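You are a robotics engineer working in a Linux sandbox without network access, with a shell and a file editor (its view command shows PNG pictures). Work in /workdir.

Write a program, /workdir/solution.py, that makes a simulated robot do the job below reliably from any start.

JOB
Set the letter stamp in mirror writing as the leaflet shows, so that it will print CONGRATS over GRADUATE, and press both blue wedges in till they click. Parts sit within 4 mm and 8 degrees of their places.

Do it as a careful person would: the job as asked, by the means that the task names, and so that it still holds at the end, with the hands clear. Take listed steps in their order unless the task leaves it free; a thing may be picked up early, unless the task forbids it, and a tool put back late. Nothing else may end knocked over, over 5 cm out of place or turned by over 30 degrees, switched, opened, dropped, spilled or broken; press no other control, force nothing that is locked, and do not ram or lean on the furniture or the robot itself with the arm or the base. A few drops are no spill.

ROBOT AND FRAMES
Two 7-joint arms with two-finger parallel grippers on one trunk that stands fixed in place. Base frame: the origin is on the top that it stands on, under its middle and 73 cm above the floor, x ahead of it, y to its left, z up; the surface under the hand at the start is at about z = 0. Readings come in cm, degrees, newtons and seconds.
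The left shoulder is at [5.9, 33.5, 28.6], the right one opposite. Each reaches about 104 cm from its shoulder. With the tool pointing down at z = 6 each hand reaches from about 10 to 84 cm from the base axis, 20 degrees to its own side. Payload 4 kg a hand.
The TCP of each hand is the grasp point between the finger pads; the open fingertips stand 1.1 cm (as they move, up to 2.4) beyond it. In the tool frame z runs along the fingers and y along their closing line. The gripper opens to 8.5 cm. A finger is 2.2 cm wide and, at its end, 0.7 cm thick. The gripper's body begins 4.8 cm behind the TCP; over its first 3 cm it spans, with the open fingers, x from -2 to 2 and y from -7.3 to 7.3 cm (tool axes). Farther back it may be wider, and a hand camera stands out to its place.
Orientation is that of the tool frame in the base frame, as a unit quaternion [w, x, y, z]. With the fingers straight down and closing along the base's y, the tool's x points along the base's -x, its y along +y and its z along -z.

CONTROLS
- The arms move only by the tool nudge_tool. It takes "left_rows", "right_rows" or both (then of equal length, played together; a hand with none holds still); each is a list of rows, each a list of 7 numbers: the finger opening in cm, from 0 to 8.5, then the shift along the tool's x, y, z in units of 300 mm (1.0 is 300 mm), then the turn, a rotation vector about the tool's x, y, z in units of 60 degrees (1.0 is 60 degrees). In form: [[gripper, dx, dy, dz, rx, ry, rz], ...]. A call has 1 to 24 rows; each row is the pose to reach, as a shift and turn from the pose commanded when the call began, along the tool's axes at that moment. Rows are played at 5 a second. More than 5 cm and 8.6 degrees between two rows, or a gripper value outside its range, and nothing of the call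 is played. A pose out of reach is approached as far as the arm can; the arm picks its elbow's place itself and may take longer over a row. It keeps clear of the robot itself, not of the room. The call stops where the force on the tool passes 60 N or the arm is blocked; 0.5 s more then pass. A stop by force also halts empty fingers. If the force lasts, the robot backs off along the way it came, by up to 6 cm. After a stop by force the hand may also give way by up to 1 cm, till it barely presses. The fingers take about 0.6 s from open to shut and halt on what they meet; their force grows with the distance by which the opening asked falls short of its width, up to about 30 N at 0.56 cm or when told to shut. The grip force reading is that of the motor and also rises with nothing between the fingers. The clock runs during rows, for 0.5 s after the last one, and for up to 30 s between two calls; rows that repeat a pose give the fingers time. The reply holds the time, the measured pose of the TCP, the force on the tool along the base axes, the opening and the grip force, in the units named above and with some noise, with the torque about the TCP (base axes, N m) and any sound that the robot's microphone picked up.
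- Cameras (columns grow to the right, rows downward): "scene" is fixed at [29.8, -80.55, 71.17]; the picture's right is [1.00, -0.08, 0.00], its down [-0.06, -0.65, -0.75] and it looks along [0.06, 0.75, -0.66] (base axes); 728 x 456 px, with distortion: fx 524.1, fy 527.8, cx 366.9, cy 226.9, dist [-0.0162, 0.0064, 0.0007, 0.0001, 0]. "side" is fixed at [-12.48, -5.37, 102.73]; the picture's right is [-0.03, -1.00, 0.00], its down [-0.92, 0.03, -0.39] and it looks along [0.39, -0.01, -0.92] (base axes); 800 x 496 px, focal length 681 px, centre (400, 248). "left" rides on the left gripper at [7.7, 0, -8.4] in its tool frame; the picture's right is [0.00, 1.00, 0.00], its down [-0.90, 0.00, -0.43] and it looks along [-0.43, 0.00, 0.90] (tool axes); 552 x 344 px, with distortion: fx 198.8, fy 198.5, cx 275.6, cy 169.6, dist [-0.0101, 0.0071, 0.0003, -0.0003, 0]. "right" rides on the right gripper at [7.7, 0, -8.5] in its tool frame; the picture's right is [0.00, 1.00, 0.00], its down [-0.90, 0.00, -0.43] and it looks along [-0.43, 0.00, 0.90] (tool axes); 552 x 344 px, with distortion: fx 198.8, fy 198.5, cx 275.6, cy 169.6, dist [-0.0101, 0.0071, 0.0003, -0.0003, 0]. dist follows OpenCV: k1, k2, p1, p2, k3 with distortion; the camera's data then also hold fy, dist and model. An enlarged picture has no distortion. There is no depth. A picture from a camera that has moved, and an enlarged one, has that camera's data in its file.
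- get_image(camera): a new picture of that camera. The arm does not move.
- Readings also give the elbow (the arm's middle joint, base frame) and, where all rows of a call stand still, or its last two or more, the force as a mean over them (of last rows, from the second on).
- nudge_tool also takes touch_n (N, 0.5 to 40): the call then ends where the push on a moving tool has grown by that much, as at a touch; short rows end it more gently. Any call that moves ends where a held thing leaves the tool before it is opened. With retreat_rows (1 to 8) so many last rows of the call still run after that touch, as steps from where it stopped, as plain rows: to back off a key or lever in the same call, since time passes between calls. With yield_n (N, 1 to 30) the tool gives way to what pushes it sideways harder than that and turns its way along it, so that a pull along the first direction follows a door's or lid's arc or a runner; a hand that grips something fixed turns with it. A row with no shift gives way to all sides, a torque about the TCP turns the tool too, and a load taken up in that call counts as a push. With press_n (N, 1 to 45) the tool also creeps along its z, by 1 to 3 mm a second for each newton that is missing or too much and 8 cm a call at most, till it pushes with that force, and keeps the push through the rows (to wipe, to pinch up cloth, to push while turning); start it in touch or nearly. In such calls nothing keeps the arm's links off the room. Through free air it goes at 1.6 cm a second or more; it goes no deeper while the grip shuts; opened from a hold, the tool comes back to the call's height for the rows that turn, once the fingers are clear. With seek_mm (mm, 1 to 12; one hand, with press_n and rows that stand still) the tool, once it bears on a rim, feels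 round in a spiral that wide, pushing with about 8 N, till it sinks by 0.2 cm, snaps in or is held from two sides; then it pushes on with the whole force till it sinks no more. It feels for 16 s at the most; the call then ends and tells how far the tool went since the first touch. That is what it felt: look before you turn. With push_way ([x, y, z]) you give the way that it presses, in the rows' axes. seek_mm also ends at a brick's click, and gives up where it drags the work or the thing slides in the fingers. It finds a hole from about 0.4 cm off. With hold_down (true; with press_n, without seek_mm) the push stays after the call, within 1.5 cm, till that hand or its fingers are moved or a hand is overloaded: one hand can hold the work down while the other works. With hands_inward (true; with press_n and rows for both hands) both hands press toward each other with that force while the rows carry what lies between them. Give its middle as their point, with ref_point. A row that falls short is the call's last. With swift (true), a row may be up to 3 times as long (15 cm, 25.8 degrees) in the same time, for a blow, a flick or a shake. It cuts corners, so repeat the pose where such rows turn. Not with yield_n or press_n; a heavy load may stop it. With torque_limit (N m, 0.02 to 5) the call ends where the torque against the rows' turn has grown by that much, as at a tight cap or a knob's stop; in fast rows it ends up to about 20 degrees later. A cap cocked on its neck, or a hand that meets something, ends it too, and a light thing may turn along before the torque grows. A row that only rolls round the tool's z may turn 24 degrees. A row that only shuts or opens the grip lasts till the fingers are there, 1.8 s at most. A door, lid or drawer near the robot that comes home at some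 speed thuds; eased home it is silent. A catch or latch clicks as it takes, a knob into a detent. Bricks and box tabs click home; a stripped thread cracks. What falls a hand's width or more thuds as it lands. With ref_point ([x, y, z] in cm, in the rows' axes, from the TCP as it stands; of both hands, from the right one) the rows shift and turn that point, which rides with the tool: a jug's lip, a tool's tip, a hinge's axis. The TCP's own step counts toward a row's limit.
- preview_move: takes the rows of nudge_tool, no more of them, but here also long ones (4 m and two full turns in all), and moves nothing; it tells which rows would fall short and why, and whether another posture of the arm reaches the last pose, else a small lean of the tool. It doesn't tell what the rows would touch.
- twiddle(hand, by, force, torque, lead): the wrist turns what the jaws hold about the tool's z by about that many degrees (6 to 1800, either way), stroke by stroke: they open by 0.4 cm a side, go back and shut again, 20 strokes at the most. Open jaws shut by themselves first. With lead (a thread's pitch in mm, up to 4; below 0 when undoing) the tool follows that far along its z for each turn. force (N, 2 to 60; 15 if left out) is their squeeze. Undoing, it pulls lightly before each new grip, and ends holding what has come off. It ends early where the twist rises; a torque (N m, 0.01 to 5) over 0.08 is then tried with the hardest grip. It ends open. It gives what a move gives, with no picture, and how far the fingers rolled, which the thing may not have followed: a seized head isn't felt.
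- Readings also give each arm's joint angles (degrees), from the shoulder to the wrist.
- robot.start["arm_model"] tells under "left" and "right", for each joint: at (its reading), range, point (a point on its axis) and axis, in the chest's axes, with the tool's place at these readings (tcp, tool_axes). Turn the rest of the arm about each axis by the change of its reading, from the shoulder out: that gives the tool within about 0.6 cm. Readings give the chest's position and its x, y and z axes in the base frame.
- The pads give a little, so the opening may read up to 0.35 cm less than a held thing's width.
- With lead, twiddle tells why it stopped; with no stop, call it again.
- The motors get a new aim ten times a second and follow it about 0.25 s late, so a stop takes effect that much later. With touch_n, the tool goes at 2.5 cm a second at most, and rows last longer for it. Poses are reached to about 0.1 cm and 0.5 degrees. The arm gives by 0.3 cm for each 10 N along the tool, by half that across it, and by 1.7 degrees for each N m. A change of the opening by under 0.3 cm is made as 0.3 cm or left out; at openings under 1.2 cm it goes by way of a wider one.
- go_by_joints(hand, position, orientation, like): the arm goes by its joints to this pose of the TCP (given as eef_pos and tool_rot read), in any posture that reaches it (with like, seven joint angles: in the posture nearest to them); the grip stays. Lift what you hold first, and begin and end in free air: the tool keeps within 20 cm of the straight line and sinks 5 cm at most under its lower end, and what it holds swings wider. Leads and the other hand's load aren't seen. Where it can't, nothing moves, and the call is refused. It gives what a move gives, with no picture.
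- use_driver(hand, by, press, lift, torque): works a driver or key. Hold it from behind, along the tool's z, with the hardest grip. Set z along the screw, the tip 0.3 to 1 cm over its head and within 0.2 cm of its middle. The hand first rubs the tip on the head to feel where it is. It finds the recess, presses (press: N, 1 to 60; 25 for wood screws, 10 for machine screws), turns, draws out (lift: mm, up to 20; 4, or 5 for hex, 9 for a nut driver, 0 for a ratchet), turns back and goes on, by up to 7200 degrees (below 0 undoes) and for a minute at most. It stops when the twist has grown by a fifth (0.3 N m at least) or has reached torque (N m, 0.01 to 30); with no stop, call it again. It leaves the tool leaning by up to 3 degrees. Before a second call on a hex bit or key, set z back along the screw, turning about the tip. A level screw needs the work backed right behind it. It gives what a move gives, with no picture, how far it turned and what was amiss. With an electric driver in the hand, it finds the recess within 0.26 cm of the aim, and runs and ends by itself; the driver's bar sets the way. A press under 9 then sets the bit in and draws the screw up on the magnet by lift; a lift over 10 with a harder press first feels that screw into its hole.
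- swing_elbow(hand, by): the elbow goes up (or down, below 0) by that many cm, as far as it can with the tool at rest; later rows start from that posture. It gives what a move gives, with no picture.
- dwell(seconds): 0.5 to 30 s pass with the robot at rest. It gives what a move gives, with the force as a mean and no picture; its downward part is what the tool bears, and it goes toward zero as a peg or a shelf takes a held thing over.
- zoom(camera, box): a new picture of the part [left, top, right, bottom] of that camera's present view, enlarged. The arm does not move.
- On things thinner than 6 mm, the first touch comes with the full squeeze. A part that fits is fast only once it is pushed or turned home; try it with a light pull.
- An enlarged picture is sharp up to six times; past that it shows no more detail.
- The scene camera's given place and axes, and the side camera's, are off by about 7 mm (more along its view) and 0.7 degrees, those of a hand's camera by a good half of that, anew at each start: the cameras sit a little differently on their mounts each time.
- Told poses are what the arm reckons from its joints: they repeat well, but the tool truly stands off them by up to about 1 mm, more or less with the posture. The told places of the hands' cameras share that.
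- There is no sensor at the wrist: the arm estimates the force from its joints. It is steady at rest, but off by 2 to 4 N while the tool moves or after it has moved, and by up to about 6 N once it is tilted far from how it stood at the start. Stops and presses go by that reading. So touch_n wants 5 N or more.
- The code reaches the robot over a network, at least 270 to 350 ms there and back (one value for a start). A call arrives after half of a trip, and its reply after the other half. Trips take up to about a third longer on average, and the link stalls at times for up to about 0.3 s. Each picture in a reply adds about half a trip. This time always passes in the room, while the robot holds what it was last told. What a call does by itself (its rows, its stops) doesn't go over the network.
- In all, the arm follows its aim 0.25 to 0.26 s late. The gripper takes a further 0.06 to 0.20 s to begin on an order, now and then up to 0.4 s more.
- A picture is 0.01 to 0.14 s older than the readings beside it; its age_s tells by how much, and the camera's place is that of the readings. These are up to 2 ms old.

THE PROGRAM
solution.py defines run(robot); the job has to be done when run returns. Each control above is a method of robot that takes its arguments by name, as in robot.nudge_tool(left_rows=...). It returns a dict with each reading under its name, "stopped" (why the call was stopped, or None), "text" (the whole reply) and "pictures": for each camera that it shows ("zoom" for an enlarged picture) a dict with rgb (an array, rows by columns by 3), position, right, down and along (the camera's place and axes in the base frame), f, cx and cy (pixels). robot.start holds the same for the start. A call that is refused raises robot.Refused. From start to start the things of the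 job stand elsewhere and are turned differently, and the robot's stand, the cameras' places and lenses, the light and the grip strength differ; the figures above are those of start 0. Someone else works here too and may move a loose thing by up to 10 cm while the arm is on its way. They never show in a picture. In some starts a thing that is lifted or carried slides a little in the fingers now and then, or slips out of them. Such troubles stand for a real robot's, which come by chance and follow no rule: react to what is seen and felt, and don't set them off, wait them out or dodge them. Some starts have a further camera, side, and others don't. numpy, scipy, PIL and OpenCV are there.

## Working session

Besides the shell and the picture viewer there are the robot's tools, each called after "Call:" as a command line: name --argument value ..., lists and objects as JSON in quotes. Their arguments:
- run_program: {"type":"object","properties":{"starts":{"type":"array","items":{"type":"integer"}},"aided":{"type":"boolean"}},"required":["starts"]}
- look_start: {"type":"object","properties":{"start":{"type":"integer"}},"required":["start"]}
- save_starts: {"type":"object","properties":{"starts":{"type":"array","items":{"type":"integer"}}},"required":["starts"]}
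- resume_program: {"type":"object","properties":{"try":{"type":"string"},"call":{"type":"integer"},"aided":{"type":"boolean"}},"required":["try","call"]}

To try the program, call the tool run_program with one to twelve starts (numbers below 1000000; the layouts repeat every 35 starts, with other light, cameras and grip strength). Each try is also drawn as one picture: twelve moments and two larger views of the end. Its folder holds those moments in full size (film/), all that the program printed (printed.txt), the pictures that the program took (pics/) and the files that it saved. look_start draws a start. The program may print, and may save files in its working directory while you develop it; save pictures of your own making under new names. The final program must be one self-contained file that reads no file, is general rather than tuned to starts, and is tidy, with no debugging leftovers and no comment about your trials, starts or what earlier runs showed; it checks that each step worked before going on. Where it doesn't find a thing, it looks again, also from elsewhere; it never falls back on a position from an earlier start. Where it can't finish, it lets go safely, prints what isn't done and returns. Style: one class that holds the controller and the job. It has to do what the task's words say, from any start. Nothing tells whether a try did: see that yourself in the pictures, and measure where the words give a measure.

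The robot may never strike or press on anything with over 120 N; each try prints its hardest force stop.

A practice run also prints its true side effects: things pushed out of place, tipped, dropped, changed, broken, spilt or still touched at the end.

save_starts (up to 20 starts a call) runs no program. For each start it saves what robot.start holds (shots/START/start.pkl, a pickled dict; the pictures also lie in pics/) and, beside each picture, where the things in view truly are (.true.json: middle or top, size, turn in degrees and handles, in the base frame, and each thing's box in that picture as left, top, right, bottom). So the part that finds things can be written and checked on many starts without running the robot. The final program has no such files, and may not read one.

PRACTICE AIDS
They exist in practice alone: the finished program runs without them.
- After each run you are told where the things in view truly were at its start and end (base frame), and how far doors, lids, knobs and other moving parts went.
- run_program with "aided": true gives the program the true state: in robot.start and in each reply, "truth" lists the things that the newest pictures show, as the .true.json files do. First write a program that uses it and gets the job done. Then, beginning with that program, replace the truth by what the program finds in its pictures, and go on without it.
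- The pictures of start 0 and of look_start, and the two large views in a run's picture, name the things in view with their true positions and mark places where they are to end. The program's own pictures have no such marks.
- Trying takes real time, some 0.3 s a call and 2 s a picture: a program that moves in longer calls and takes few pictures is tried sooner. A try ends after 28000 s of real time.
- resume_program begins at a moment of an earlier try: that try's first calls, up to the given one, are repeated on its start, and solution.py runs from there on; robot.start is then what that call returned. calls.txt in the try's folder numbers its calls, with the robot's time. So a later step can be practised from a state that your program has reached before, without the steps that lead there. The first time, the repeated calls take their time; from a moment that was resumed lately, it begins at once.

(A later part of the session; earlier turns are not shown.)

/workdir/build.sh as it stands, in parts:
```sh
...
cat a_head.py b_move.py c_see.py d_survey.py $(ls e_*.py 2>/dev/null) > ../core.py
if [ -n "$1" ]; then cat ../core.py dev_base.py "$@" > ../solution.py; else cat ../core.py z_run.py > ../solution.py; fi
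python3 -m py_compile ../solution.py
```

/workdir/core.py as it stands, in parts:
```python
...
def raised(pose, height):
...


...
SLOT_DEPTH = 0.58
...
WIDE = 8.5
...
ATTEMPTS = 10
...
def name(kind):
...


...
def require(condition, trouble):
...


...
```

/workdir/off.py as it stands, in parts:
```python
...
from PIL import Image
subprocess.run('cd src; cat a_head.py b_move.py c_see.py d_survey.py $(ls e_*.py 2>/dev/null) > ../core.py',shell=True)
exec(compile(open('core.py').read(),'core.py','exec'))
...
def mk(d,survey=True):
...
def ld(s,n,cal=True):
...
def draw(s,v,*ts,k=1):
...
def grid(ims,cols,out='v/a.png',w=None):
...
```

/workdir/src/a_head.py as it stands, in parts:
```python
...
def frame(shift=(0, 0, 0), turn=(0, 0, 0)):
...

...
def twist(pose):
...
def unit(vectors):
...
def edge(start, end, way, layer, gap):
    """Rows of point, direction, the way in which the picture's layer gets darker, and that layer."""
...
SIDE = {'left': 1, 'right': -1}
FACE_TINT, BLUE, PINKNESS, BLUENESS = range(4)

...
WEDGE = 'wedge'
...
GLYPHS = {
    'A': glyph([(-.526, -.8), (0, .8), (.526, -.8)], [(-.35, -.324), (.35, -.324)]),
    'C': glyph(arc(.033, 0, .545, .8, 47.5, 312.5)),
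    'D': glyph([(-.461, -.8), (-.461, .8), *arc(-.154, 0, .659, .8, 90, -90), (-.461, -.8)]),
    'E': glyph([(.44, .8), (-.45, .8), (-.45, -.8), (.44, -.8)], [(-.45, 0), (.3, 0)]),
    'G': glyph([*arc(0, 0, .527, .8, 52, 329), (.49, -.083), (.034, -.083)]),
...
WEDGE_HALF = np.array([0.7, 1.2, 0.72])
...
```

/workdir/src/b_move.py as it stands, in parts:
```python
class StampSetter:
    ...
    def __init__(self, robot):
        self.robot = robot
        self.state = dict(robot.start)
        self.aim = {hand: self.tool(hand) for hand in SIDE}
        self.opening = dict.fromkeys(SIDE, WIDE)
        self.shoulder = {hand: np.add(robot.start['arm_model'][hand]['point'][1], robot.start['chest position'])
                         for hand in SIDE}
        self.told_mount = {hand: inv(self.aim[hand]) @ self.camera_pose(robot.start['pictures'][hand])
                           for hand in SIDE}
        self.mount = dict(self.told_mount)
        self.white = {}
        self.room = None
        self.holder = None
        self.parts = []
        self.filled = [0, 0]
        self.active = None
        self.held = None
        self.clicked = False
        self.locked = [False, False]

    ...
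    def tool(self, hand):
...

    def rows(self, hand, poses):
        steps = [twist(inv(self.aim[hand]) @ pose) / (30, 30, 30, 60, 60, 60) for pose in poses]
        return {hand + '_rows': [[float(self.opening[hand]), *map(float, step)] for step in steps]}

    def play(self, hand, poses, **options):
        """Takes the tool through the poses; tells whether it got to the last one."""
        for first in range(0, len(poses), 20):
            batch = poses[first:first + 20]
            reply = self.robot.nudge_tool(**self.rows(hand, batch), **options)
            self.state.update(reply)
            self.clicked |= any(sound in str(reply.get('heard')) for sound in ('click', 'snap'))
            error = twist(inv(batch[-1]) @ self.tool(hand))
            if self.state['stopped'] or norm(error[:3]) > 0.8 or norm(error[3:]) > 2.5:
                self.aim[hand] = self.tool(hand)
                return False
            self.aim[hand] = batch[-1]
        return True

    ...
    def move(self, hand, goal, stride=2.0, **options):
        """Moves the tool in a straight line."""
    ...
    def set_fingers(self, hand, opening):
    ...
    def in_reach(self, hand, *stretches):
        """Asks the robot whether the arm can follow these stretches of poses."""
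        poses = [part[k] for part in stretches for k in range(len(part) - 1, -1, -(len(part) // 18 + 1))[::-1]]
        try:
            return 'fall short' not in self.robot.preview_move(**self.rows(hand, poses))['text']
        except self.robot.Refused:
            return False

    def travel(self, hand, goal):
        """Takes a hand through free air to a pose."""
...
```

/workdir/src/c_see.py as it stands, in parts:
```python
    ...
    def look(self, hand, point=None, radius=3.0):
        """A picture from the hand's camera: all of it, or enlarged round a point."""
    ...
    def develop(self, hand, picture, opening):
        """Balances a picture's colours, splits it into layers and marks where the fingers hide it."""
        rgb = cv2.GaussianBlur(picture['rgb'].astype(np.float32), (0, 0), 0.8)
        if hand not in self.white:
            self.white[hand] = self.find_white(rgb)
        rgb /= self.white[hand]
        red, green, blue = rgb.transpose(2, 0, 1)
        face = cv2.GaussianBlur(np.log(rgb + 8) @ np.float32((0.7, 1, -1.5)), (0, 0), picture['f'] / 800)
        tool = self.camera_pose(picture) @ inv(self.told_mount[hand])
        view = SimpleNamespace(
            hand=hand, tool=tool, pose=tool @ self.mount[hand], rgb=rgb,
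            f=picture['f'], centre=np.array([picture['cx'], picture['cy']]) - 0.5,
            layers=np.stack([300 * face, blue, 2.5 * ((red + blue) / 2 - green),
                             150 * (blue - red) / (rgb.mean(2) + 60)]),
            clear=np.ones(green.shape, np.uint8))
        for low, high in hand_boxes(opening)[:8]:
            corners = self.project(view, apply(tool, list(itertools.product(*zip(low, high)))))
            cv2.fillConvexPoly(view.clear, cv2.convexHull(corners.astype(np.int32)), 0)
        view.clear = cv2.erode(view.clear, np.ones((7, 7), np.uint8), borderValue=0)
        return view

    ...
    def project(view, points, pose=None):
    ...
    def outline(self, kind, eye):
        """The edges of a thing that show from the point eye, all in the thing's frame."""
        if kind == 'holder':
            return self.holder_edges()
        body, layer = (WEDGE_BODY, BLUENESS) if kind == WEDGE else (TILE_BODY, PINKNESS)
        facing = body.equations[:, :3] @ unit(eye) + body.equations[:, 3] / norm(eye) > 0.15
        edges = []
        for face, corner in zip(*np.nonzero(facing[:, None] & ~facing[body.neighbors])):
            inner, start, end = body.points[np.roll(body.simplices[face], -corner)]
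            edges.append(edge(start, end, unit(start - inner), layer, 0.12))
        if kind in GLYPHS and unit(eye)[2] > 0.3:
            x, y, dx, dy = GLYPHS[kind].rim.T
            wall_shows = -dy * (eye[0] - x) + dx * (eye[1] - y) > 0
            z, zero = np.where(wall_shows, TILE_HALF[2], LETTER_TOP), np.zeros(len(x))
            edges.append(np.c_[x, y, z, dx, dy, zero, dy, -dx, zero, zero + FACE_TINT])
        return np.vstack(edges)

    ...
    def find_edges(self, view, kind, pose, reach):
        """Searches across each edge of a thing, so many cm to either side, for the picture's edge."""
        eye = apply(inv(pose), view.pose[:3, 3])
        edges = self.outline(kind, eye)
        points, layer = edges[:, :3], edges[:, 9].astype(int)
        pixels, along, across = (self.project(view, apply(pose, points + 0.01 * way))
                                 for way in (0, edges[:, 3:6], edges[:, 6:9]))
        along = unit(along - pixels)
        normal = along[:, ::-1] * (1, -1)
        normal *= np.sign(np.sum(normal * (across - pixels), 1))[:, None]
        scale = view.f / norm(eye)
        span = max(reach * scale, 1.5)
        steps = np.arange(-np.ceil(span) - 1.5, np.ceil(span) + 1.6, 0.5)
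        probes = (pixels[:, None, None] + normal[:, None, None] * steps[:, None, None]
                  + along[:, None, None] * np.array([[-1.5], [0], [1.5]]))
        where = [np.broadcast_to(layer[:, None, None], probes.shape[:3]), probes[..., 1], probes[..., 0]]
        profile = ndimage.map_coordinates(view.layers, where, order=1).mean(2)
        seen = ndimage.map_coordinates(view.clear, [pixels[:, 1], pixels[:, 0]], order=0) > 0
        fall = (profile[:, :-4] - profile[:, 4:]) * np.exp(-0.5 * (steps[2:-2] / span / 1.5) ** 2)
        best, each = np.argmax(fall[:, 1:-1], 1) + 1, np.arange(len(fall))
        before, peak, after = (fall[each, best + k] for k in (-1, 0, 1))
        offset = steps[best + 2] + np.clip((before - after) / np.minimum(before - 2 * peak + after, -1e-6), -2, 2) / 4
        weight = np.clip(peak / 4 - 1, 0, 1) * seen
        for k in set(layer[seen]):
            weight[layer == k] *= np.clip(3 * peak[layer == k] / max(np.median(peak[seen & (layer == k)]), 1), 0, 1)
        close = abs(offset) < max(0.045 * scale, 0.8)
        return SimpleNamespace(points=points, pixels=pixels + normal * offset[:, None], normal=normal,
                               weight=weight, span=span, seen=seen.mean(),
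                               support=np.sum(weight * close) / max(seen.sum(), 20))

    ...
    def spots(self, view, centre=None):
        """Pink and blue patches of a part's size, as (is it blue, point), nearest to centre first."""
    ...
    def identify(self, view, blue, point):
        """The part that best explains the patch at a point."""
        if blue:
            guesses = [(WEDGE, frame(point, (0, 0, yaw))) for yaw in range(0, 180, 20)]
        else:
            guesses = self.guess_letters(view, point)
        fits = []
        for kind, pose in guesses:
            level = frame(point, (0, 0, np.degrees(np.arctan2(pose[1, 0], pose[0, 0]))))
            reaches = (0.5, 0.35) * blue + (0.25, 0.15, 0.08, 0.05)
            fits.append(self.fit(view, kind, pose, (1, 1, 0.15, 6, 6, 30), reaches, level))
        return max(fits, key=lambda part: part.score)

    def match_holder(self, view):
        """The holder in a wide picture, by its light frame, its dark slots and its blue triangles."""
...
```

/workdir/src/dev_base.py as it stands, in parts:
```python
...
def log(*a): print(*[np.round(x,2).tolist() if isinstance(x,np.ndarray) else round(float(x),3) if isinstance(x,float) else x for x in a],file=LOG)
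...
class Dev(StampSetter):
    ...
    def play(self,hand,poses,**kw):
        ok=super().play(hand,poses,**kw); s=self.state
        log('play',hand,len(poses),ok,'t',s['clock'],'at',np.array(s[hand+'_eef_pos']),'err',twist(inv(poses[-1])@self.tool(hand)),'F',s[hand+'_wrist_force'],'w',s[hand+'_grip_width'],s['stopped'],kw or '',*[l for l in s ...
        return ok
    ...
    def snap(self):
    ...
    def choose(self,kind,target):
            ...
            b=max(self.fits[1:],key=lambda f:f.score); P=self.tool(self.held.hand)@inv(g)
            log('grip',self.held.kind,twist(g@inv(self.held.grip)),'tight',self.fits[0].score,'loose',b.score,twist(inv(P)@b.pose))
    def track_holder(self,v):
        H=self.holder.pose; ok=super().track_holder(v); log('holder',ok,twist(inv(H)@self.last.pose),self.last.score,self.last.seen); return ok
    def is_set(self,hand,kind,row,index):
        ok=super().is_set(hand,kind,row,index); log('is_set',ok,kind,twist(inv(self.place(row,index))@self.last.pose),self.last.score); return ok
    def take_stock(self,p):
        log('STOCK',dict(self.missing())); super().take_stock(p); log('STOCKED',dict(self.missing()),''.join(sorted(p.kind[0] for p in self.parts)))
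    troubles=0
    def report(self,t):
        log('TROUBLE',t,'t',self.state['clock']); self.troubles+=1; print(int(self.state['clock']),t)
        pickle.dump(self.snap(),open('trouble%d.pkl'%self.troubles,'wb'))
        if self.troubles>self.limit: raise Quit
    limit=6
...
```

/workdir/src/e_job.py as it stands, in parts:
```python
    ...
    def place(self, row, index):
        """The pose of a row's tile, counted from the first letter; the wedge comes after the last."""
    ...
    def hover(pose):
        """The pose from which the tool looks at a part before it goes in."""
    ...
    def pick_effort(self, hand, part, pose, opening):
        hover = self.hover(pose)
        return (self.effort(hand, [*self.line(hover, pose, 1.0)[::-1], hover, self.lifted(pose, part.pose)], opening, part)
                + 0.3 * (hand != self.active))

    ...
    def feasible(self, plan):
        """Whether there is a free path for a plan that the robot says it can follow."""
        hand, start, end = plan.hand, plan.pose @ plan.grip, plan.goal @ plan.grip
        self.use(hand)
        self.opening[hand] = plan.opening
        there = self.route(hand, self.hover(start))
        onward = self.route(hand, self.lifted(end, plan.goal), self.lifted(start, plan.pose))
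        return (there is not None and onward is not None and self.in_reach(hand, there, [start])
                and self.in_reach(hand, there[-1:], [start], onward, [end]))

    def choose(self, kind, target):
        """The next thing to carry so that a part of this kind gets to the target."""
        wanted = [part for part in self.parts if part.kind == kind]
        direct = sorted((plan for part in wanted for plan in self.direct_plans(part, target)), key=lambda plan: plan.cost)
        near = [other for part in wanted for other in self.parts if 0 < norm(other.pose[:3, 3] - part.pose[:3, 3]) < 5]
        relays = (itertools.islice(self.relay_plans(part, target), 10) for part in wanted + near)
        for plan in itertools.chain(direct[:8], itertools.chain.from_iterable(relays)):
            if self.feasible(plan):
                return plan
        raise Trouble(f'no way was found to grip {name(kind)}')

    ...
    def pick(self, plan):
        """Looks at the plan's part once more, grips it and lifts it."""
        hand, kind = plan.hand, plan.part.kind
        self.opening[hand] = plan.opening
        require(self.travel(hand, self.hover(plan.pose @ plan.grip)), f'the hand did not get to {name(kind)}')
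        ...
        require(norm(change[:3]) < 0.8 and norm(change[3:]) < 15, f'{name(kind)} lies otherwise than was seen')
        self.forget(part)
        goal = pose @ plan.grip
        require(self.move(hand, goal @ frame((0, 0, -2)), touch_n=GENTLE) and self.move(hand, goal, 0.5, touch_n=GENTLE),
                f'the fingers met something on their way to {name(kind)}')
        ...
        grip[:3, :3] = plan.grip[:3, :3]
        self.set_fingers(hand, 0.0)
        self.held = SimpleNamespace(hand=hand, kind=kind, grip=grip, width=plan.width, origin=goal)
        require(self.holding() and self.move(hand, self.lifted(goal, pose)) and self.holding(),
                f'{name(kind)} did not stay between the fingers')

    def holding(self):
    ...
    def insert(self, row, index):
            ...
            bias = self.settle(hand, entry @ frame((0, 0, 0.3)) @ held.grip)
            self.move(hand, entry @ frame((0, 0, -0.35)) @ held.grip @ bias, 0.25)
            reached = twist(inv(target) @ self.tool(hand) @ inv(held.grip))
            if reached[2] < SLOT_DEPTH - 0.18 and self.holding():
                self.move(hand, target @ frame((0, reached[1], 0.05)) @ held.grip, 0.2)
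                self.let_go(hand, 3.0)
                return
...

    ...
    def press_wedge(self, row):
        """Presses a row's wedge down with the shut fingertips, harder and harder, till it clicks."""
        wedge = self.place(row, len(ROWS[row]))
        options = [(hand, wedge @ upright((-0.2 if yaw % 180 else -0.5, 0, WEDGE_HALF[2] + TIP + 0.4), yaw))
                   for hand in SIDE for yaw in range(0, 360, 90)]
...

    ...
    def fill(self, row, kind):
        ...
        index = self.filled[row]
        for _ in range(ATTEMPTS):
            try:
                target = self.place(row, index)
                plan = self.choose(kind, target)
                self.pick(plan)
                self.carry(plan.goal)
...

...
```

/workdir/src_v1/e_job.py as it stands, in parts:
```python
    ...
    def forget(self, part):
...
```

```bash
cd /workdir && cat > sub.py <<'E'
def sub(f,a,b):
    f='/workdir/src/'+f; s=open(f).read(); assert s.count(a)==1,(f,a,s.count(a)); open(f,'w').write(s.replace(a,b))
def method(f,name,new):
    import re
    f='/workdir/src/'+f; s=open(f).read()
    m=re.search(r'(    @staticmethod\n)?    def %s\(.*?(?=\n    (def |@|# ---)|\Z)'%name,s,re.S); assert m,name
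    open(f,'w').write(s[:m.start()]+new.strip('\n')+'\n'+s[m.end():] if new else s[:m.start()]+s[m.end()+1:])
E
cat > t.py <<'E'
from off import *
def wedges():
  for d in ['runs/014_start%d'%k for k in (2,4,6,7)]:
    s=mk(d); n=0
    for l in open(d+'/log.txt'):
        if l.startswith('view'): n=int(l.split()[1])
        if l.startswith('identify wedge'):
            p=np.array(eval(l[l.index('['):l.index(']')+1])); v=ld(s,n); sp=[q for q in s.spots(v,np.r_[p[:2],1]) if q[0]]
            yield s,v,sp[0],p
ims=[]
for s,v,sp,p in wedges():
    t=s.identify(v,*sp); print(np.round(p[:3],1),'d%.0f'%norm(v.pose[:3,3]-p[:3]),'old',np.round(frame(turn=p[3:])[2,:2]*57),'new',np.round(t.pose[2,:2]*57),'z%.2f s%.2f'%(t.pose[2,3],t.score))
    c=s.project(v,t.pose[:3,3]); r=int(2*v.f/norm(v.pose[:3,3]-p[:3])); im=np.pad(draw(s,v,t),((200,200),(200,200),(0,0))); x,y=int(c[0])+200,int(c[1])+200
    ims.append(cv2.resize(im[y-r:y+r,x-r:x+r],(200,200),interpolation=cv2.INTER_AREA))
grid(ims,7)
E
python3 - <<'E'
from sub import *
method('b_move.py','rows','''
    def rows(self, hand, poses):
        """Poses as the robot takes them: steps from the present aim, with turns that run on past 180 degrees."""
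        rows, last = [], np.zeros(3)
        for pose in poses:
            shift, turn = np.split(twist(inv(self.aim[hand]) @ pose), 2)
            last = turn + 360 * round((last - turn) @ unit(turn) / 360) * unit(turn)
            rows.append([float(v) for v in (self.opening[hand], *shift / 30, *last / 60)])
        return {hand + '_rows': rows}
''')
sub('b_move.py',"range(len(part) - 1, -1, -(len(part) // 18 + 1))","range(len(part) - 1, -1, -(len(part) // 11 + 1))")
sub('e_job.py',"""        return (there is not None and onward is not None and self.in_reach(hand, there, [start])
                and self.in_reach(hand, there[-1:], [start], onward, [end]))
""","""        return there is not None and onward is not None and self.in_reach(hand, there, [start], onward, [end])
""")
sub('a_head.py',"FACE_TINT, BLUE, PINKNESS, BLUENESS = range(4)","FACE_TINT, BLUE, PINKNESS, BLUENESS, SHADE = range(5)")
sub('c_see.py',"150 * (blue - red) / (rgb.mean(2) + 60)]),","150 * (blue - red) / (rgb.mean(2) + 60), 150 * np.log(blue + 30)]),")
sub('c_see.py',"""        if kind in GLYPHS and unit(eye)[2] > 0.3:
""","""        if kind == WEDGE and unit(eye)[2] > 0.3:
            for start, end in itertools.pairwise(np.array([(1, 1, 1), (-1, 1, 1), (-1, -1, 1), (1, -1, 1), (1, 1, 1)])):
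                outward = (start + end) / 2 * (1, 1, 0)
                if outward @ unit(eye - start * WEDGE_HALF) > 0.15:
                    edges.append(edge(start * WEDGE_HALF, end * WEDGE_HALF, outward, SHADE, 0.12))
        if kind in GLYPHS and unit(eye)[2] > 0.3:
""")
sub('c_see.py',"""        best, each = np""","""        fall[layer == SHADE] = abs(fall[layer == SHADE])
        best, each = np""")
E
python3 t.py
```

```text
[ 14.2 -20.7   0.7] d46 old [-7. -5.] new [-1. -0.] z0.56 s0.92
[14.9 31.4  0.7] d43 old [ -1. -13.] new [ -3. -12.] z0.69 s0.96
[ 14.2 -20.8   0.8] d17 old [-1.  3.] new [-1.  3.] z0.80 s1.00
[14.9 31.4  0.9] d20 old [  2. -12.] new [ -3. -12.] z0.89 s1.00
[30.7 21.1  1.1] d21 old [6. 0.] new [2. 0.] z1.00 s1.00
[30.6 21.2  1.6] d17 old [-5.  6.] new [-5. -5.] z1.37 s0.79
[22.  12.1  1.2] d18 old [-0. -0.] new [-0. -0.] z1.18 s1.00
[21.9 12.1  1. ] d18 old [ 4. -0.] new [1. 0.] z0.95 s0.98
[44.1  9.   0.8] d37 old [5. 1.] new [ 2. -0.] z0.69 s1.00
[ 32.2 -17.4   0.9] d40 old [-4.  0.] new [-2. -0.] z0.78 s0.96
[44.1  9.   0.8] d18 old [-3. -0.] new [-0. -0.] z0.76 s0.90
[ 32.1 -17.2   1.2] d18 old [4. 0.] new [1. 0.] z1.10 s1.00
[14.9 -8.2  0.9] d42 old [ -4. -17.] new [ -5. -10.] z0.86 s0.81
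[19.  42.2  0.9] d58 old [-15.   1.] new [4. 1.] z0.85 s0.80
[14.8 -8.2  0.9] d18 old [  2. -10.] new [ -4. -11.] z0.77 s1.00
[19.1 42.2  1.1] d18 old [-2. -0.] new [-2. -0.] z1.11 s1.00
[19.  42.2  0.9] d40 old [ 2. -2.] new [ 1. -1.] z0.91 s0.99
[19.  42.1  1. ] d18 old [-2.  1.] new [-2.  1.] z0.96 s1.00
[ 24.6 -15.2   0.9] d40 old [2. 2.] new [-2. -2.] z0.91 s1.00
[26.7 27.4  1. ] d46 old [-3. -6.] new [-2.  2.] z0.89 s0.94
[26.7 27.2  1. ] d17 old [-4. -1.] new [1. 1.] z0.96 s0.99
[ 24.6 -15.    1. ] d17 old [-3.  0.] new [-1.  0.] z1.01 s1.00
```

View /workdir/v/a.png

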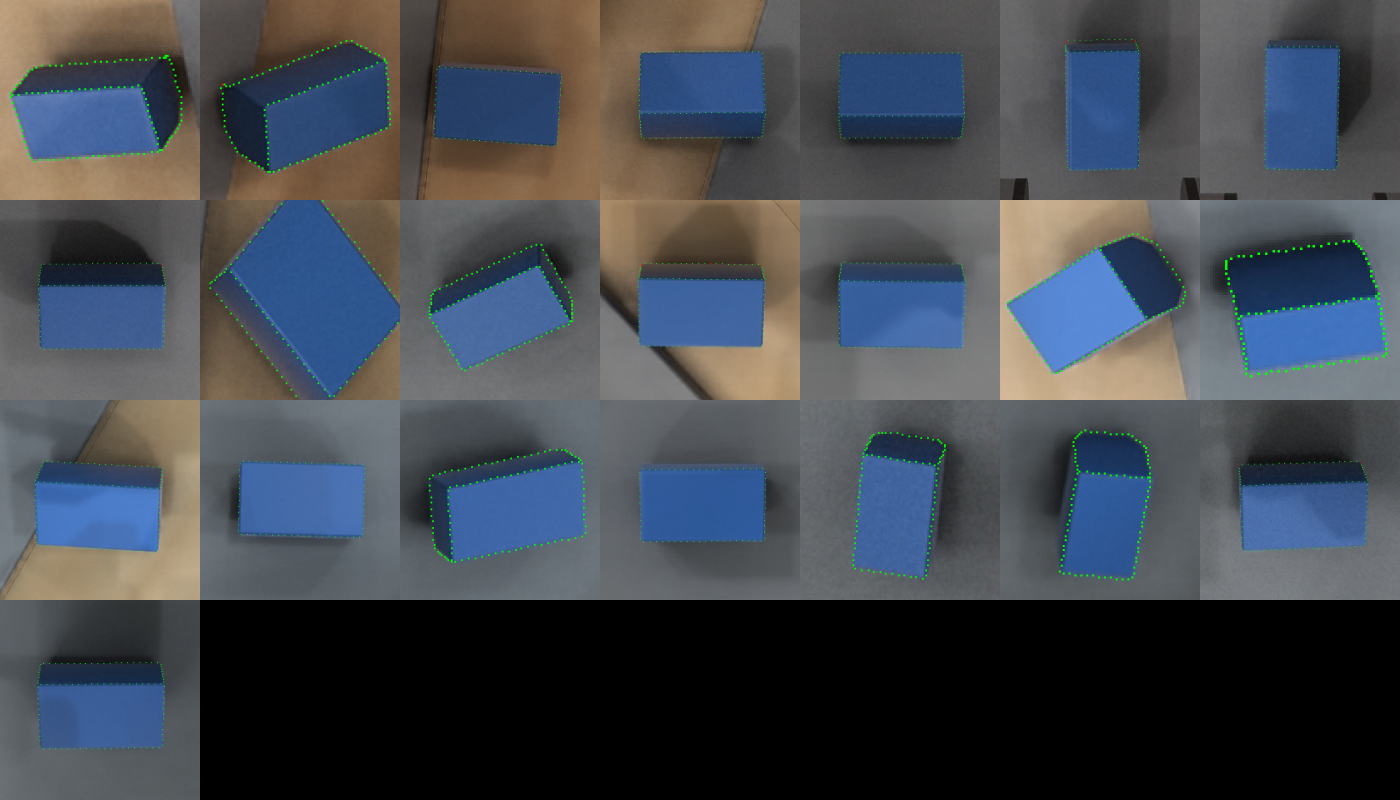

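```bash
cd /workdir && python3 - <<'E'
from sub import *
sub('c_see.py',"""        return max(fits, key=lambda part: part.score)

    def match""","""        part = max(fits, key=lambda part: part.score)
        ray, excess = part.pose[:3, 3] - view.pose[:3, 3], part.pose[2, 3] - point[2]
        part.pose[:3, 3] -= ray / ray[2] * (excess - np.clip(excess, -0.35, 0.2))
        return part

    def match""")
sub('e_job.py',"""        self.forget(part)
        goal = pose @ plan.grip
""","""        goal = pose @ plan.grip
""")
sub('e_job.py',"""        self.set_fingers(hand, 0.0)
        self.held =""","""        self.set_fingers(hand, 0.0)
        self.forget(part)
        self.held =""")
sub('e_job.py',"""            self.move(hand, entry @ frame((0, 0, -0.35)) @ held.grip @ bias, 0.25)
            reached = twist(inv(target) @ self.tool(hand) @ inv(held.grip))
            if reached[2] < SLOT_DEPTH - 0.18 and self.holding():
                self.move(hand, target @ frame((0, reached[1], 0.05)) @ held.grip, 0.2)
""","""            self.move(hand, entry @ frame((0, 0, -SLOT_DEPTH - 0.4)) @ held.grip @ bias, 0.2, touch_n=7)
            _, across, height = (inv(target) @ self.tool(hand) @ inv(held.grip))[:3, 3]
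            if height < SLOT_DEPTH / 2 and self.holding():
                self.move(hand, target @ frame((0, across, height + 0.1)) @ held.grip, 0.2)
""")
sub('e_job.py',"(-0.2 if yaw % 180 else -0.5, 0,","(-0.5 if yaw % 180 else -0.9, 0,")
sub('e_job.py',"""                self.aim[hand] = self.tool(hand)
                self.move(hand, self.hover(pose))
""","""                self.move(hand, raised(self.aim[hand], 2.5), 0.25)
                self.aim[hand] = self.tool(hand)
                self.move(hand, self.hover(pose))
""")
sub('e_job.py',"""        wanted = [part for part in self.parts if part.kind == kind]
""","""        wanted = [part for part in self.parts if part.kind == kind]
        require(wanted, f'{name(kind)} was not found')
""")
sub('e_job.py',"""                + 0.3 * (hand != self.active))""","""                + 0.3 * (hand != self.active) + sum(norm(twist(inv(failed) @ pose) / (1, 1, 1, 8, 8, 8)) < 1
                                                    for failed in self.failed))""")
sub('b_move.py',"        self.clicked = False\n","        self.failed = []\n        self.clicked = False\n")
sub('e_job.py',"""        for _ in range(ATTEMPTS):
            try:
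                target = self.place(row, index)
                plan = self.choose(kind, target)
""","""        self.failed = []
        for _ in range(ATTEMPTS):
            try:
                target = self.place(row, index)
                plan = self.choose(kind, target)
                self.failed.append(plan.pose @ plan.grip)
""")
sub('dev_base.py',"if not l.startswith(('left','right','chest','clock'))","if not l.startswith(('left','right','chest','clock','head'))")
sub('dev_base.py',"    troubles=0\n","""    def press_wedge(self,row):
        super().press_wedge(row); h=self.active; self.opening[h]=WIDE
        self.travel(h,raised(self.aim[h],8)); self.look(h,self.holder.pose[:3,3],9); log('PRESSED',self.n)
    troubles=0
""")
sub('dev_base.py',"        pickle.dump(self.snap(),open('trouble","        self.look(self.active); log('troubleview',self.n)\n        pickle.dump(self.snap(),open('trouble")
E
./build.sh dev_run.py
```

```text
(no output)
```

Call:
run_program --starts '[1,5,8,9,10,12,13,20]'

```text
start 1: the program ran to its end; ended at 797 s after 481 calls; force stops 0; side effects: none; picture: runs/015_start1/film.png
truly, at the start (base frame, cm): stamp holder middle [29.7, 3.5, 1.2], turned -90.0 degrees; letter c tile middle [38.5, -0.3, 1.1], turned -99.0 degrees; letter o tile middle [38.5, 5.3, 1.1], turned 135.0 degrees; letter n tile middle [15.8, 19.9, 1.3], turned 68.0 degrees; letter g tile middle [39.6, -21.7, 0.9], turned -75.0 degrees; letter r tile middle [32.5, -27.0, 1.3], turned -101.0 degrees; letter a tile middle [15.9, -13.5, 1.3], turned -93.0 degrees; letter t tile middle [8.6, -25.2, 0.9], turned -90.0 degrees; letter s tile middle [5.3, -8.8, 0.9], turned -121.0 degrees; letter g tile middle [31.5, -19.7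, 1.3], turned -75.0 degrees; letter r tile middle [27.1, -20.7, 1.3], turned 93.0 degrees; letter a tile middle [20.2, -4.1, 1.3], turned -66.0 degrees; letter d tile middle [37.6, 36.6, 0.9], turned 89.0 degrees; letter u tile middle [19.3, 3.7, 1.3], turned -73.0 degrees; letter a tile middle [38.8, 23.2, 1.1], turned 129.0 degrees; letter t tile middle [18.7, 29.2, 1.3], turned -35.0 degrees
truly, at the end (base frame, cm): stamp holder middle [29.6, 3.4, 1.2], turned -90.0 degrees; letter c tile middle [31.8, -3.7, 2.2], turned -90.0 degrees; letter o tile middle [31.9, -1.9, 2.2], turned 90.0 degrees; letter n tile middle [31.8, -0.1, 2.2], turned 90.0 degrees; letter g tile middle [31.8, 1.7, 2.2], turned -90.0 degrees; letter r tile middle [31.8, 3.5, 2.2], turned -90.0 degrees; letter a tile middle [27.3, -0.1, 2.2], turned -90.0 degrees; letter t tile middle [27.4, 7.2, 2.2], turned -90.0 degrees; letter s tile middle [31.9, 8.9, 2.2], turned -90.0 degrees; letter g tile middle [27.3, -3.7, 2.2], turned -90.0 degrees; letter r tile middle [27.3, -1.9, 2.2], turned -90.0 degrees; letter a tile middle [31.9, 5.3, 2.2], turned -90.0 degrees; letter d tile middle [27.4, 1.7, 2.2], turned -90.0 degrees; letter u tile middle [27.4, 3.6, 2.2], turned -90.0 degrees; letter a tile middle [27.4, 5.4, 2.2], turned -90.0 degrees; letter t tile middle [31.9, 7.1, 2.2], turned -90.0 degrees
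217 the letter N did not stay between the fingers
372 the letter S is not where it was seen
389 the letter S is not where it was seen
772 no way was found to grip a wedge
780 no way was found to grip a wedge
787 no way was found to grip a wedge
793 no way was found to grip a wedge
quit

start 5: the program ran to its end; ended at 885 s after 514 calls; force stops 0; side effects: none; picture: runs/015_start5/film.png
truly, at the start (base frame, cm): stamp holder middle [29.7, 8.5, 1.2], turned -90.0 degrees; letter c tile middle [37.2, 27.3, 1.3], turned 144.0 degrees; letter o tile middle [38.5, 19.8, 1.1], turned 54.0 degrees; letter n tile middle [26.5, 30.0, 1.3], turned 1.0 degrees; letter g tile middle [35.0, -29.4, 0.9], turned 98.0 degrees; letter r tile middle [41.0, -12.0, 0.9], turned -85.0 degrees; letter a tile middle [18.2, -16.3, 1.3], turned 112.0 degrees; letter t tile middle [-0.1, -9.7, 0.9], turned -3.0 degrees; letter s tile middle [15.3, 2.0, 1.2], turned 77.0 degrees; letter g tile middle [42.1, -0.3, 0.9], turned 40.0 degrees; letter r tile middle [22.0, 0.0, 1.3], turned -122.0 degrees; letter a tile middle [13.7, -9.1, 0.9], turned 23.0 degrees; letter d tile middle [24.6, 35.2, 1.3], turned 50.0 degrees; letter u tile middle [33.9, 34.1, 1.3], turned -128.0 degrees; letter a tile middle [33.1, 27.4, 1.3], turned -164.0 degrees; letter t tile middle [17.5, 18.5, 1.3], turned -66.0 degrees
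truly, at the end (base frame, cm): stamp holder middle [29.7, 8.4, 1.2], turned -90.0 degrees; letter c tile middle [32.0, 1.3, 2.2], turned -90.0 degrees; letter o tile middle [32.0, 3.1, 2.2], turned -90.0 degrees; letter n tile middle [31.9, 4.9, 2.2], turned 90.0 degrees; letter g tile middle [27.5, 1.3, 2.2], turned -90.0 degrees; letter r tile middle [27.4, 3.1, 2.2], turned -90.0 degrees; letter a tile middle [27.5, 10.3, 2.2], turned -90.0 degrees; letter t tile middle [27.4, 12.1, 2.2], turned -90.0 degrees; letter s tile middle [32.0, 13.9, 2.2], turned 90.0 degrees; letter g tile middle [32.0, 6.7, 2.2], turned -90.0 degrees; letter r tile middle [32.0, 8.5, 2.2], turned -90.0 degrees; letter a tile middle [27.4, 4.9, 2.2], turned -90.0 degrees; letter d tile middle [27.5, 6.7, 2.2], turned -90.0 degrees; letter u tile middle [27.5, 8.5, 2.2], turned -90.0 degrees; letter a tile middle [32.0, 10.3, 2.2], turned -90.0 degrees; letter t tile middle [32.0, 12.1, 2.2], turned -90.0 degrees
245 the letter G did not stay between the fingers
624 the letter D does not sit well between the fingers
Done.

start 8: the program ran to its end; ended at 658 s after 425 calls; force stops 0; side effects: none; picture: runs/015_start8/film.png
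truly, at the start (base frame, cm): stamp holder middle [28.9, 16.5, 1.2], turned -167.0 degrees; letter c tile middle [37.9, 39.7, 1.3], turned 164.0 degrees; letter o tile middle [32.2, 40.4, 1.3], turned 83.0 degrees; letter n tile middle [33.7, 27.1, 1.3], turned -132.0 degrees; letter g tile middle [36.5, 0.6, 1.3], turned -176.0 degrees; letter r tile middle [45.7, -5.6, 0.9], turned 56.0 degrees; letter a tile middle [15.1, -4.0, 0.9], turned -127.0 degrees; letter t tile middle [25.2, -3.9, 1.3], turned 153.0 degrees; letter s tile middle [26.5, -18.1, 1.3], turned 159.0 degrees; letter g tile middle [44.1, -18.4, 0.9], turned -88.0 degrees; letter r tile middle [19.0, -8.6, 0.9], turned -109.0 degrees; letter a tile middle [27.6, 6.7, 1.3], turned 139.0 degrees; letter d tile middle [40.2, 43.8, 1.3], turned 169.0 degrees; letter u tile middle [31.0, 34.8, 1.3], turned -42.0 degrees; letter a tile middle [38.3, 28.5, 1.3], turned -146.0 degrees; letter t tile middle [24.3, 39.0, 1.3], turned 142.0 degrees
truly, at the end (base frame, cm): stamp holder middle [29.0, 16.4, 1.2], turned -167.0 degrees; letter c tile middle [22.6, 12.6, 2.2], turned -167.0 degrees; letter o tile middle [24.4, 13.1, 2.2], turned 13.0 degrees; letter n tile middle [26.1, 13.5, 2.2], turned -167.0 degrees; letter g tile middle [27.9, 13.8, 2.2], turned -167.0 degrees; letter r tile middle [23.4, 17.4, 2.2], turned -167.0 degrees; letter a tile middle [25.1, 17.8, 2.2], turned -167.0 degrees; letter t tile middle [33.2, 15.0, 2.2], turned -167.0 degrees; letter s tile middle [35.0, 15.4, 2.2], turned -167.0 degrees; letter g tile middle [21.6, 17.0, 2.2], turned -167.0 degrees; letter r tile middle [29.7, 14.2, 2.2], turned -167.0 degrees; letter a tile middle [31.4, 14.6, 2.2], turned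 -167.0 degrees; letter d tile middle [26.9, 18.2, 2.2], turned -167.0 degrees; letter u tile middle [28.6, 18.6, 2.2], turned -167.0 degrees; letter a tile middle [30.4, 19.0, 2.2], turned -167.0 degrees; letter t tile middle [32.1, 19.4, 2.2], turned -167.0 degrees
490 the letter U is not where it was seen
Done.

start 9: the program ran to its end; ended at 757 s after 455 calls; force stops 0; side effects: none; picture: runs/015_start9/film.png
truly, at the start (base frame, cm): stamp holder middle [38.9, 13.6, 1.2], turned 109.0 degrees; letter c tile middle [42.3, 38.2, 1.3], turned -86.0 degrees; letter o tile middle [30.3, 34.5, 1.3], turned 173.0 degrees; letter n tile middle [21.4, 39.2, 1.3], turned -22.0 degrees; letter g tile middle [46.9, -7.5, 0.9], turned 171.0 degrees; letter r tile middle [35.5, -21.9, 0.9], turned -157.0 degrees; letter a tile middle [13.4, -5.4, 0.9], turned 158.0 degrees; letter t tile middle [30.0, -16.0, 1.3], turned -30.0 degrees; letter s tile middle [22.0, 5.7, 1.3], turned 3.0 degrees; letter g tile middle [46.3, -20.4, 0.9], turned -47.0 degrees; letter r tile middle [21.5, -0.7, 1.3], turned -121.0 degrees; letter a tile middle [25.5, -16.8, 1.3], turned -115.0 degrees; letter d tile middle [26.2, 8.6, 1.3], turned -88.0 degrees; letter u tile middle [21.0, 27.9, 1.3], turned 17.0 degrees; letter a tile middle [34.1, 46.2, 1.1], turned -115.0 degrees; letter t tile middle [27.0, 12.9, 1.3], turned -8.0 degrees
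truly, at the end (base frame, cm): stamp holder middle [38.8, 13.5, 1.2], turned 109.0 degrees; letter c tile middle [34.4, 19.5, 2.2], turned 109.0 degrees; letter o tile middle [34.9, 17.8, 2.2], turned 109.0 degrees; letter n tile middle [35.6, 16.1, 2.2], turned -71.0 degrees; letter g tile middle [36.2, 14.4, 2.2], turned 109.0 degrees; letter r tile middle [36.8, 12.7, 2.2], turned 109.0 degrees; letter a tile middle [39.8, 17.6, 2.2], turned 109.0 degrees; letter t tile middle [42.2, 10.7, 2.2], turned 109.0 degrees; letter s tile middle [38.5, 7.6, 2.2], turned -71.0 degrees; letter g tile middle [38.6, 21.0, 2.2], turned 109.0 degrees; letter r tile middle [39.2, 19.3, 2.2], turned 109.0 degrees; letter a tile middle [41.6, 12.5, 2.2], turned 109.0 degrees; letter d tile middle [40.4, 15.9, 2.2], turned 109.0 degrees; letter u tile middle [41.0, 14.2, 2.2], turned 109.0 degrees; letter a tile middle [37.3, 11.0, 2.2], turned 109.0 degrees; letter t tile middle [37.9, 9.3, 2.2], turned 109.0 degrees
442 the letter G did not stay between the fingers
Done.

start 10: the program ran to its end; ended at 714 s after 431 calls; force stops 0; side effects: none; picture: runs/015_start10/film.png
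truly, at the start (base frame, cm): stamp holder middle [29.9, 0.0, 1.2], turned -87.0 degrees; letter c tile middle [39.2, 8.5, 0.9], turned 55.0 degrees; letter o tile middle [24.4, 30.9, 1.3], turned 54.0 degrees; letter n tile middle [38.1, 17.7, 1.0], turned 172.0 degrees; letter g tile middle [36.6, -24.1, 1.3], turned 134.0 degrees; letter r tile middle [31.1, -21.1, 1.3], turned 75.0 degrees; letter a tile middle [25.3, -19.1, 1.3], turned -134.0 degrees; letter t tile middle [16.2, -25.4, 1.1], turned 71.0 degrees; letter s tile middle [19.9, -10.2, 1.3], turned -19.0 degrees; letter g tile middle [42.6, -10.3, 0.9], turned 18.0 degrees; letter r tile middle [25.0, -14.6, 1.3], turned -107.0 degrees; letter a tile middle [8.4, -12.4, 0.9], turned 35.0 degrees; letter d tile middle [14.8, 26.2, 1.3], turned -168.0 degrees; letter u tile middle [23.7, 13.1, 1.3], turned 175.0 degrees; letter a tile middle [20.2, 4.6, 1.3], turned 157.0 degrees; letter t tile middle [19.4, 0.7, 1.3], turned 3.0 degrees
truly, at the end (base frame, cm): stamp holder middle [29.7, -0.2, 1.2], turned -88.0 degrees; letter c tile middle [32.3, -7.3, 2.2], turned -88.0 degrees; letter o tile middle [32.2, -5.5, 2.2], turned 92.0 degrees; letter n tile middle [32.1, -3.6, 2.2], turned -87.0 degrees; letter g tile middle [32.0, -1.8, 2.2], turned -88.0 degrees; letter r tile middle [32.0, 0.0, 2.2], turned -88.0 degrees; letter a tile middle [31.9, 1.8, 2.2], turned -88.0 degrees; letter t tile middle [31.9, 3.6, 2.2], turned -88.0 degrees; letter s tile middle [31.8, 5.4, 2.2], turned -87.0 degrees; letter g tile middle [27.7, -7.5, 2.2], turned -88.0 degrees; letter r tile middle [27.7, -5.7, 2.2], turned -88.0 degrees; letter a tile middle [27.6, -3.9, 2.2], turned -88.0 degrees; letter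 d tile middle [27.6, -2.1, 2.2], turned -88.0 degrees; letter u tile middle [27.5, -0.3, 2.2], turned -88.0 degrees; letter a tile middle [27.4, 1.5, 2.2], turned -88.0 degrees; letter t tile middle [27.4, 3.3, 2.2], turned -88.0 degrees
210 the letter N is not where it was seen
Done.

start 12: the program ran to its end; ended at 771 s after 371 calls; force stops 0; side effects: none; picture: runs/015_start12/film.png
truly, at the start (base frame, cm): stamp holder middle [42.7, 13.8, 1.2], turned -175.0 degrees; letter c tile middle [43.2, 28.5, 1.1], turned -32.0 degrees; letter o tile middle [42.6, 23.7, 1.3], turned 147.0 degrees; letter n tile middle [26.4, 21.8, 1.3], turned -29.0 degrees; letter g tile middle [45.4, -7.2, 0.9], turned -159.0 degrees; letter r tile middle [42.0, 2.7, 1.3], turned -21.0 degrees; letter a tile middle [24.0, -2.4, 1.3], turned -40.0 degrees; letter t tile middle [10.1, -4.4, 0.9], turned 149.0 degrees; letter s tile middle [16.5, 2.4, 0.9], turned 30.0 degrees; letter g tile middle [40.7, -18.1, 1.3], turned 121.0 degrees; letter r tile middle [9.2, 0.3, 0.9], turned 64.0 degrees; letter a tile middle [24.5, 5.6, 1.3], turned 104.0 degrees; letter d tile middle [30.3, 37.1, 1.3], turned 114.0 degrees; letter u tile middle [20.9, 33.8, 1.3], turned 77.0 degrees; letter a tile middle [34.4, 43.1, 1.3], turned 85.0 degrees; letter t tile middle [27.2, 41.6, 1.3], turned 129.0 degrees
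truly, at the end (base frame, cm): stamp holder middle [42.7, 13.8, 1.2], turned -175.0 degrees; letter c tile middle [35.9, 11.0, 2.2], turned -175.0 degrees; letter o tile middle [42.6, 23.7, 1.3], turned 147.0 degrees; letter n tile middle [26.4, 21.8, 1.3], turned -29.0 degrees; letter g tile middle [45.4, -7.2, 0.9], turned -159.0 degrees; letter r tile middle [42.0, 2.7, 1.3], turned -21.0 degrees; letter a tile middle [24.0, -2.4, 1.3], turned -40.0 degrees; letter t tile middle [10.1, -4.4, 0.9], turned 149.0 degrees; letter s tile middle [16.5, 2.4, 0.9], turned 30.0 degrees; letter g tile middle [40.7, -18.1, 1.3], turned 121.0 degrees; letter a tile middle [24.5, 5.6, 1.3], turned 104.0 degrees; letter d tile middle [30.3, 37.1, 1.3], turned 114.0 degrees; letter u tile middle [20.9, 33.8, 1.3], turned 77.0 degrees; letter a tile middle [34.4, 43.1, 1.3], turned 85.0 degrees; letter t tile middle [27.2, 41.6, 1.3], turned 129.0 degrees; letter e tile middle [19.3, 30.0, 0.9], turned 98.0 degrees
156 the letter C is not down in its place
265 the letter C was not found
365 the letter C was not found
466 the letter C was not found
567 the letter C was not found
669 the letter C was not found
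769 the letter C was not found
quit

start 13: the program ran to its end; ended at 756 s after 455 calls; force stops 0; side effects: none; picture: runs/015_start13/film.png
truly, at the start (base frame, cm): stamp holder middle [34.7, 3.5, 1.2], turned -90.0 degrees; letter c tile middle [24.6, 7.0, 1.3], turned -164.0 degrees; letter o tile middle [19.8, 28.2, 1.1], turned 76.0 degrees; letter n tile middle [39.5, 24.9, 1.3], turned 16.0 degrees; letter g tile middle [47.5, -8.1, 0.9], turned 30.0 degrees; letter r tile middle [39.0, -11.6, 1.3], turned -28.0 degrees; letter a tile middle [29.7, -17.7, 1.3], turned 15.0 degrees; letter t tile middle [14.9, -19.2, 0.9], turned -171.0 degrees; letter s tile middle [19.6, -14.2, 1.1], turned 98.0 degrees; letter g tile middle [44.5, -30.1, 0.9], turned 62.0 degrees; letter r tile middle [21.4, -6.9, 1.3], turned -117.0 degrees; letter a tile middle [26.5, -2.9, 1.3], turned -67.0 degrees; letter d tile middle [42.1, 12.7, 1.3], turned -25.0 degrees; letter u tile middle [40.5, 18.3, 1.3], turned 150.0 degrees; letter a tile middle [26.8, 25.8, 1.3], turned -130.0 degrees; letter t tile middle [43.5, 4.3, 1.1], turned -46.0 degrees
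truly, at the end (base frame, cm): stamp holder middle [34.4, 3.4, 1.2], turned -91.0 degrees; letter c tile middle [36.6, -3.8, 2.2], turned -91.0 degrees; letter o tile middle [36.6, -2.0, 2.2], turned 90.0 degrees; letter n tile middle [36.6, -0.2, 2.2], turned -90.0 degrees; letter g tile middle [36.6, 1.6, 2.2], turned -90.0 degrees; letter r tile middle [32.1, -1.9, 2.2], turned -91.0 degrees; letter a tile middle [32.1, -0.1, 2.2], turned -91.0 degrees; letter t tile middle [32.2, 7.1, 2.2], turned -91.0 degrees; letter s tile middle [36.7, 8.9, 2.2], turned 90.0 degrees; letter g tile middle [32.0, -3.7, 2.2], turned -91.0 degrees; letter r tile middle [36.6, 3.4, 2.2], turned -90.0 degrees; letter a tile middle [32.1, 5.3, 2.2], turned -91.0 degrees; letter d tile middle [32.1, 1.7, 2.2], turned -91.0 degrees; letter u tile middle [32.1, 3.5, 2.2], turned -91.0 degrees; letter a tile middle [36.6, 5.2, 2.2], turned -90.0 degrees; letter t tile middle [36.6, 7.1, 2.2], turned -90.0 degrees
182 the letter O did not stay between the fingers
Done.

start 20: the program ran to its end; ended at 956 s after 458 calls; force stops 0; side effects: none; picture: runs/015_start20/film.png
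truly, at the start (base frame, cm): stamp holder middle [42.1, 19.6, 1.2], turned -165.0 degrees; letter c tile middle [43.0, -1.1, 1.1], turned 160.0 degrees; letter o tile middle [27.0, 13.0, 1.3], turned -24.0 degrees; letter n tile middle [37.4, 34.4, 1.3], turned -82.0 degrees; letter g tile middle [47.6, -17.9, 0.9], turned -13.0 degrees; letter r tile middle [38.9, -27.3, 1.3], turned -80.0 degrees; letter a tile middle [25.8, -22.1, 1.3], turned -154.0 degrees; letter t tile middle [19.6, -18.5, 1.2], turned -131.0 degrees; letter s tile middle [13.3, -14.3, 0.9], turned 17.0 degrees; letter g tile middle [40.5, -34.3, 0.9], turned -84.0 degrees; letter r tile middle [26.5, -17.6, 1.3], turned 83.0 degrees; letter a tile middle [16.0, -24.0, 0.9], turned 96.0 degrees; letter d tile middle [25.5, 7.2, 1.3], turned 106.0 degrees; letter u tile middle [27.7, 0.2, 1.3], turned -12.0 degrees; letter a tile middle [31.7, 8.5, 1.3], turned 85.0 degrees; letter t tile middle [21.9, 29.6, 1.3], turned 86.0 degrees
truly, at the end (base frame, cm): stamp holder middle [42.0, 19.6, 1.2], turned -165.0 degrees; letter c tile middle [35.7, 15.6, 2.2], turned -165.0 degrees; letter o tile middle [37.5, 16.1, 2.2], turned 15.0 degrees; letter n tile middle [39.2, 16.5, 2.2], turned -165.0 degrees; letter g tile middle [40.8, 16.9, 3.9], turned -165.0 degrees; letter r tile middle [38.9, -27.3, 1.3], turned -80.0 degrees; letter a tile middle [25.8, -22.1, 1.3], turned -154.0 degrees; letter t tile middle [19.5, -18.5, 1.2], turned -131.0 degrees; letter s tile middle [13.3, -14.3, 0.9], turned 17.0 degrees; letter g tile middle [40.9, 17.0, 2.2], turned -165.0 degrees; letter r tile middle [26.5, -17.6, 1.3], turned 83.0 degrees; letter a tile middle [16.0, -24.0, 0.9], turned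 96.0 degrees; letter d tile middle [25.5, 7.2, 1.3], turned 106.0 degrees; letter u tile middle [27.7, 0.2, 1.3], turned -12.0 degrees; letter a tile middle [31.7, 8.5, 1.3], turned 85.0 degrees; letter t tile middle [21.9, 29.6, 1.3], turned 86.0 degrees
279 the letter G is not down in its place
421 the letter G is not down in its place
537 the letter G was not found
642 the letter G was not found
743 the letter G was not found
849 the letter G was not found
954 the letter G was not found
quit
```

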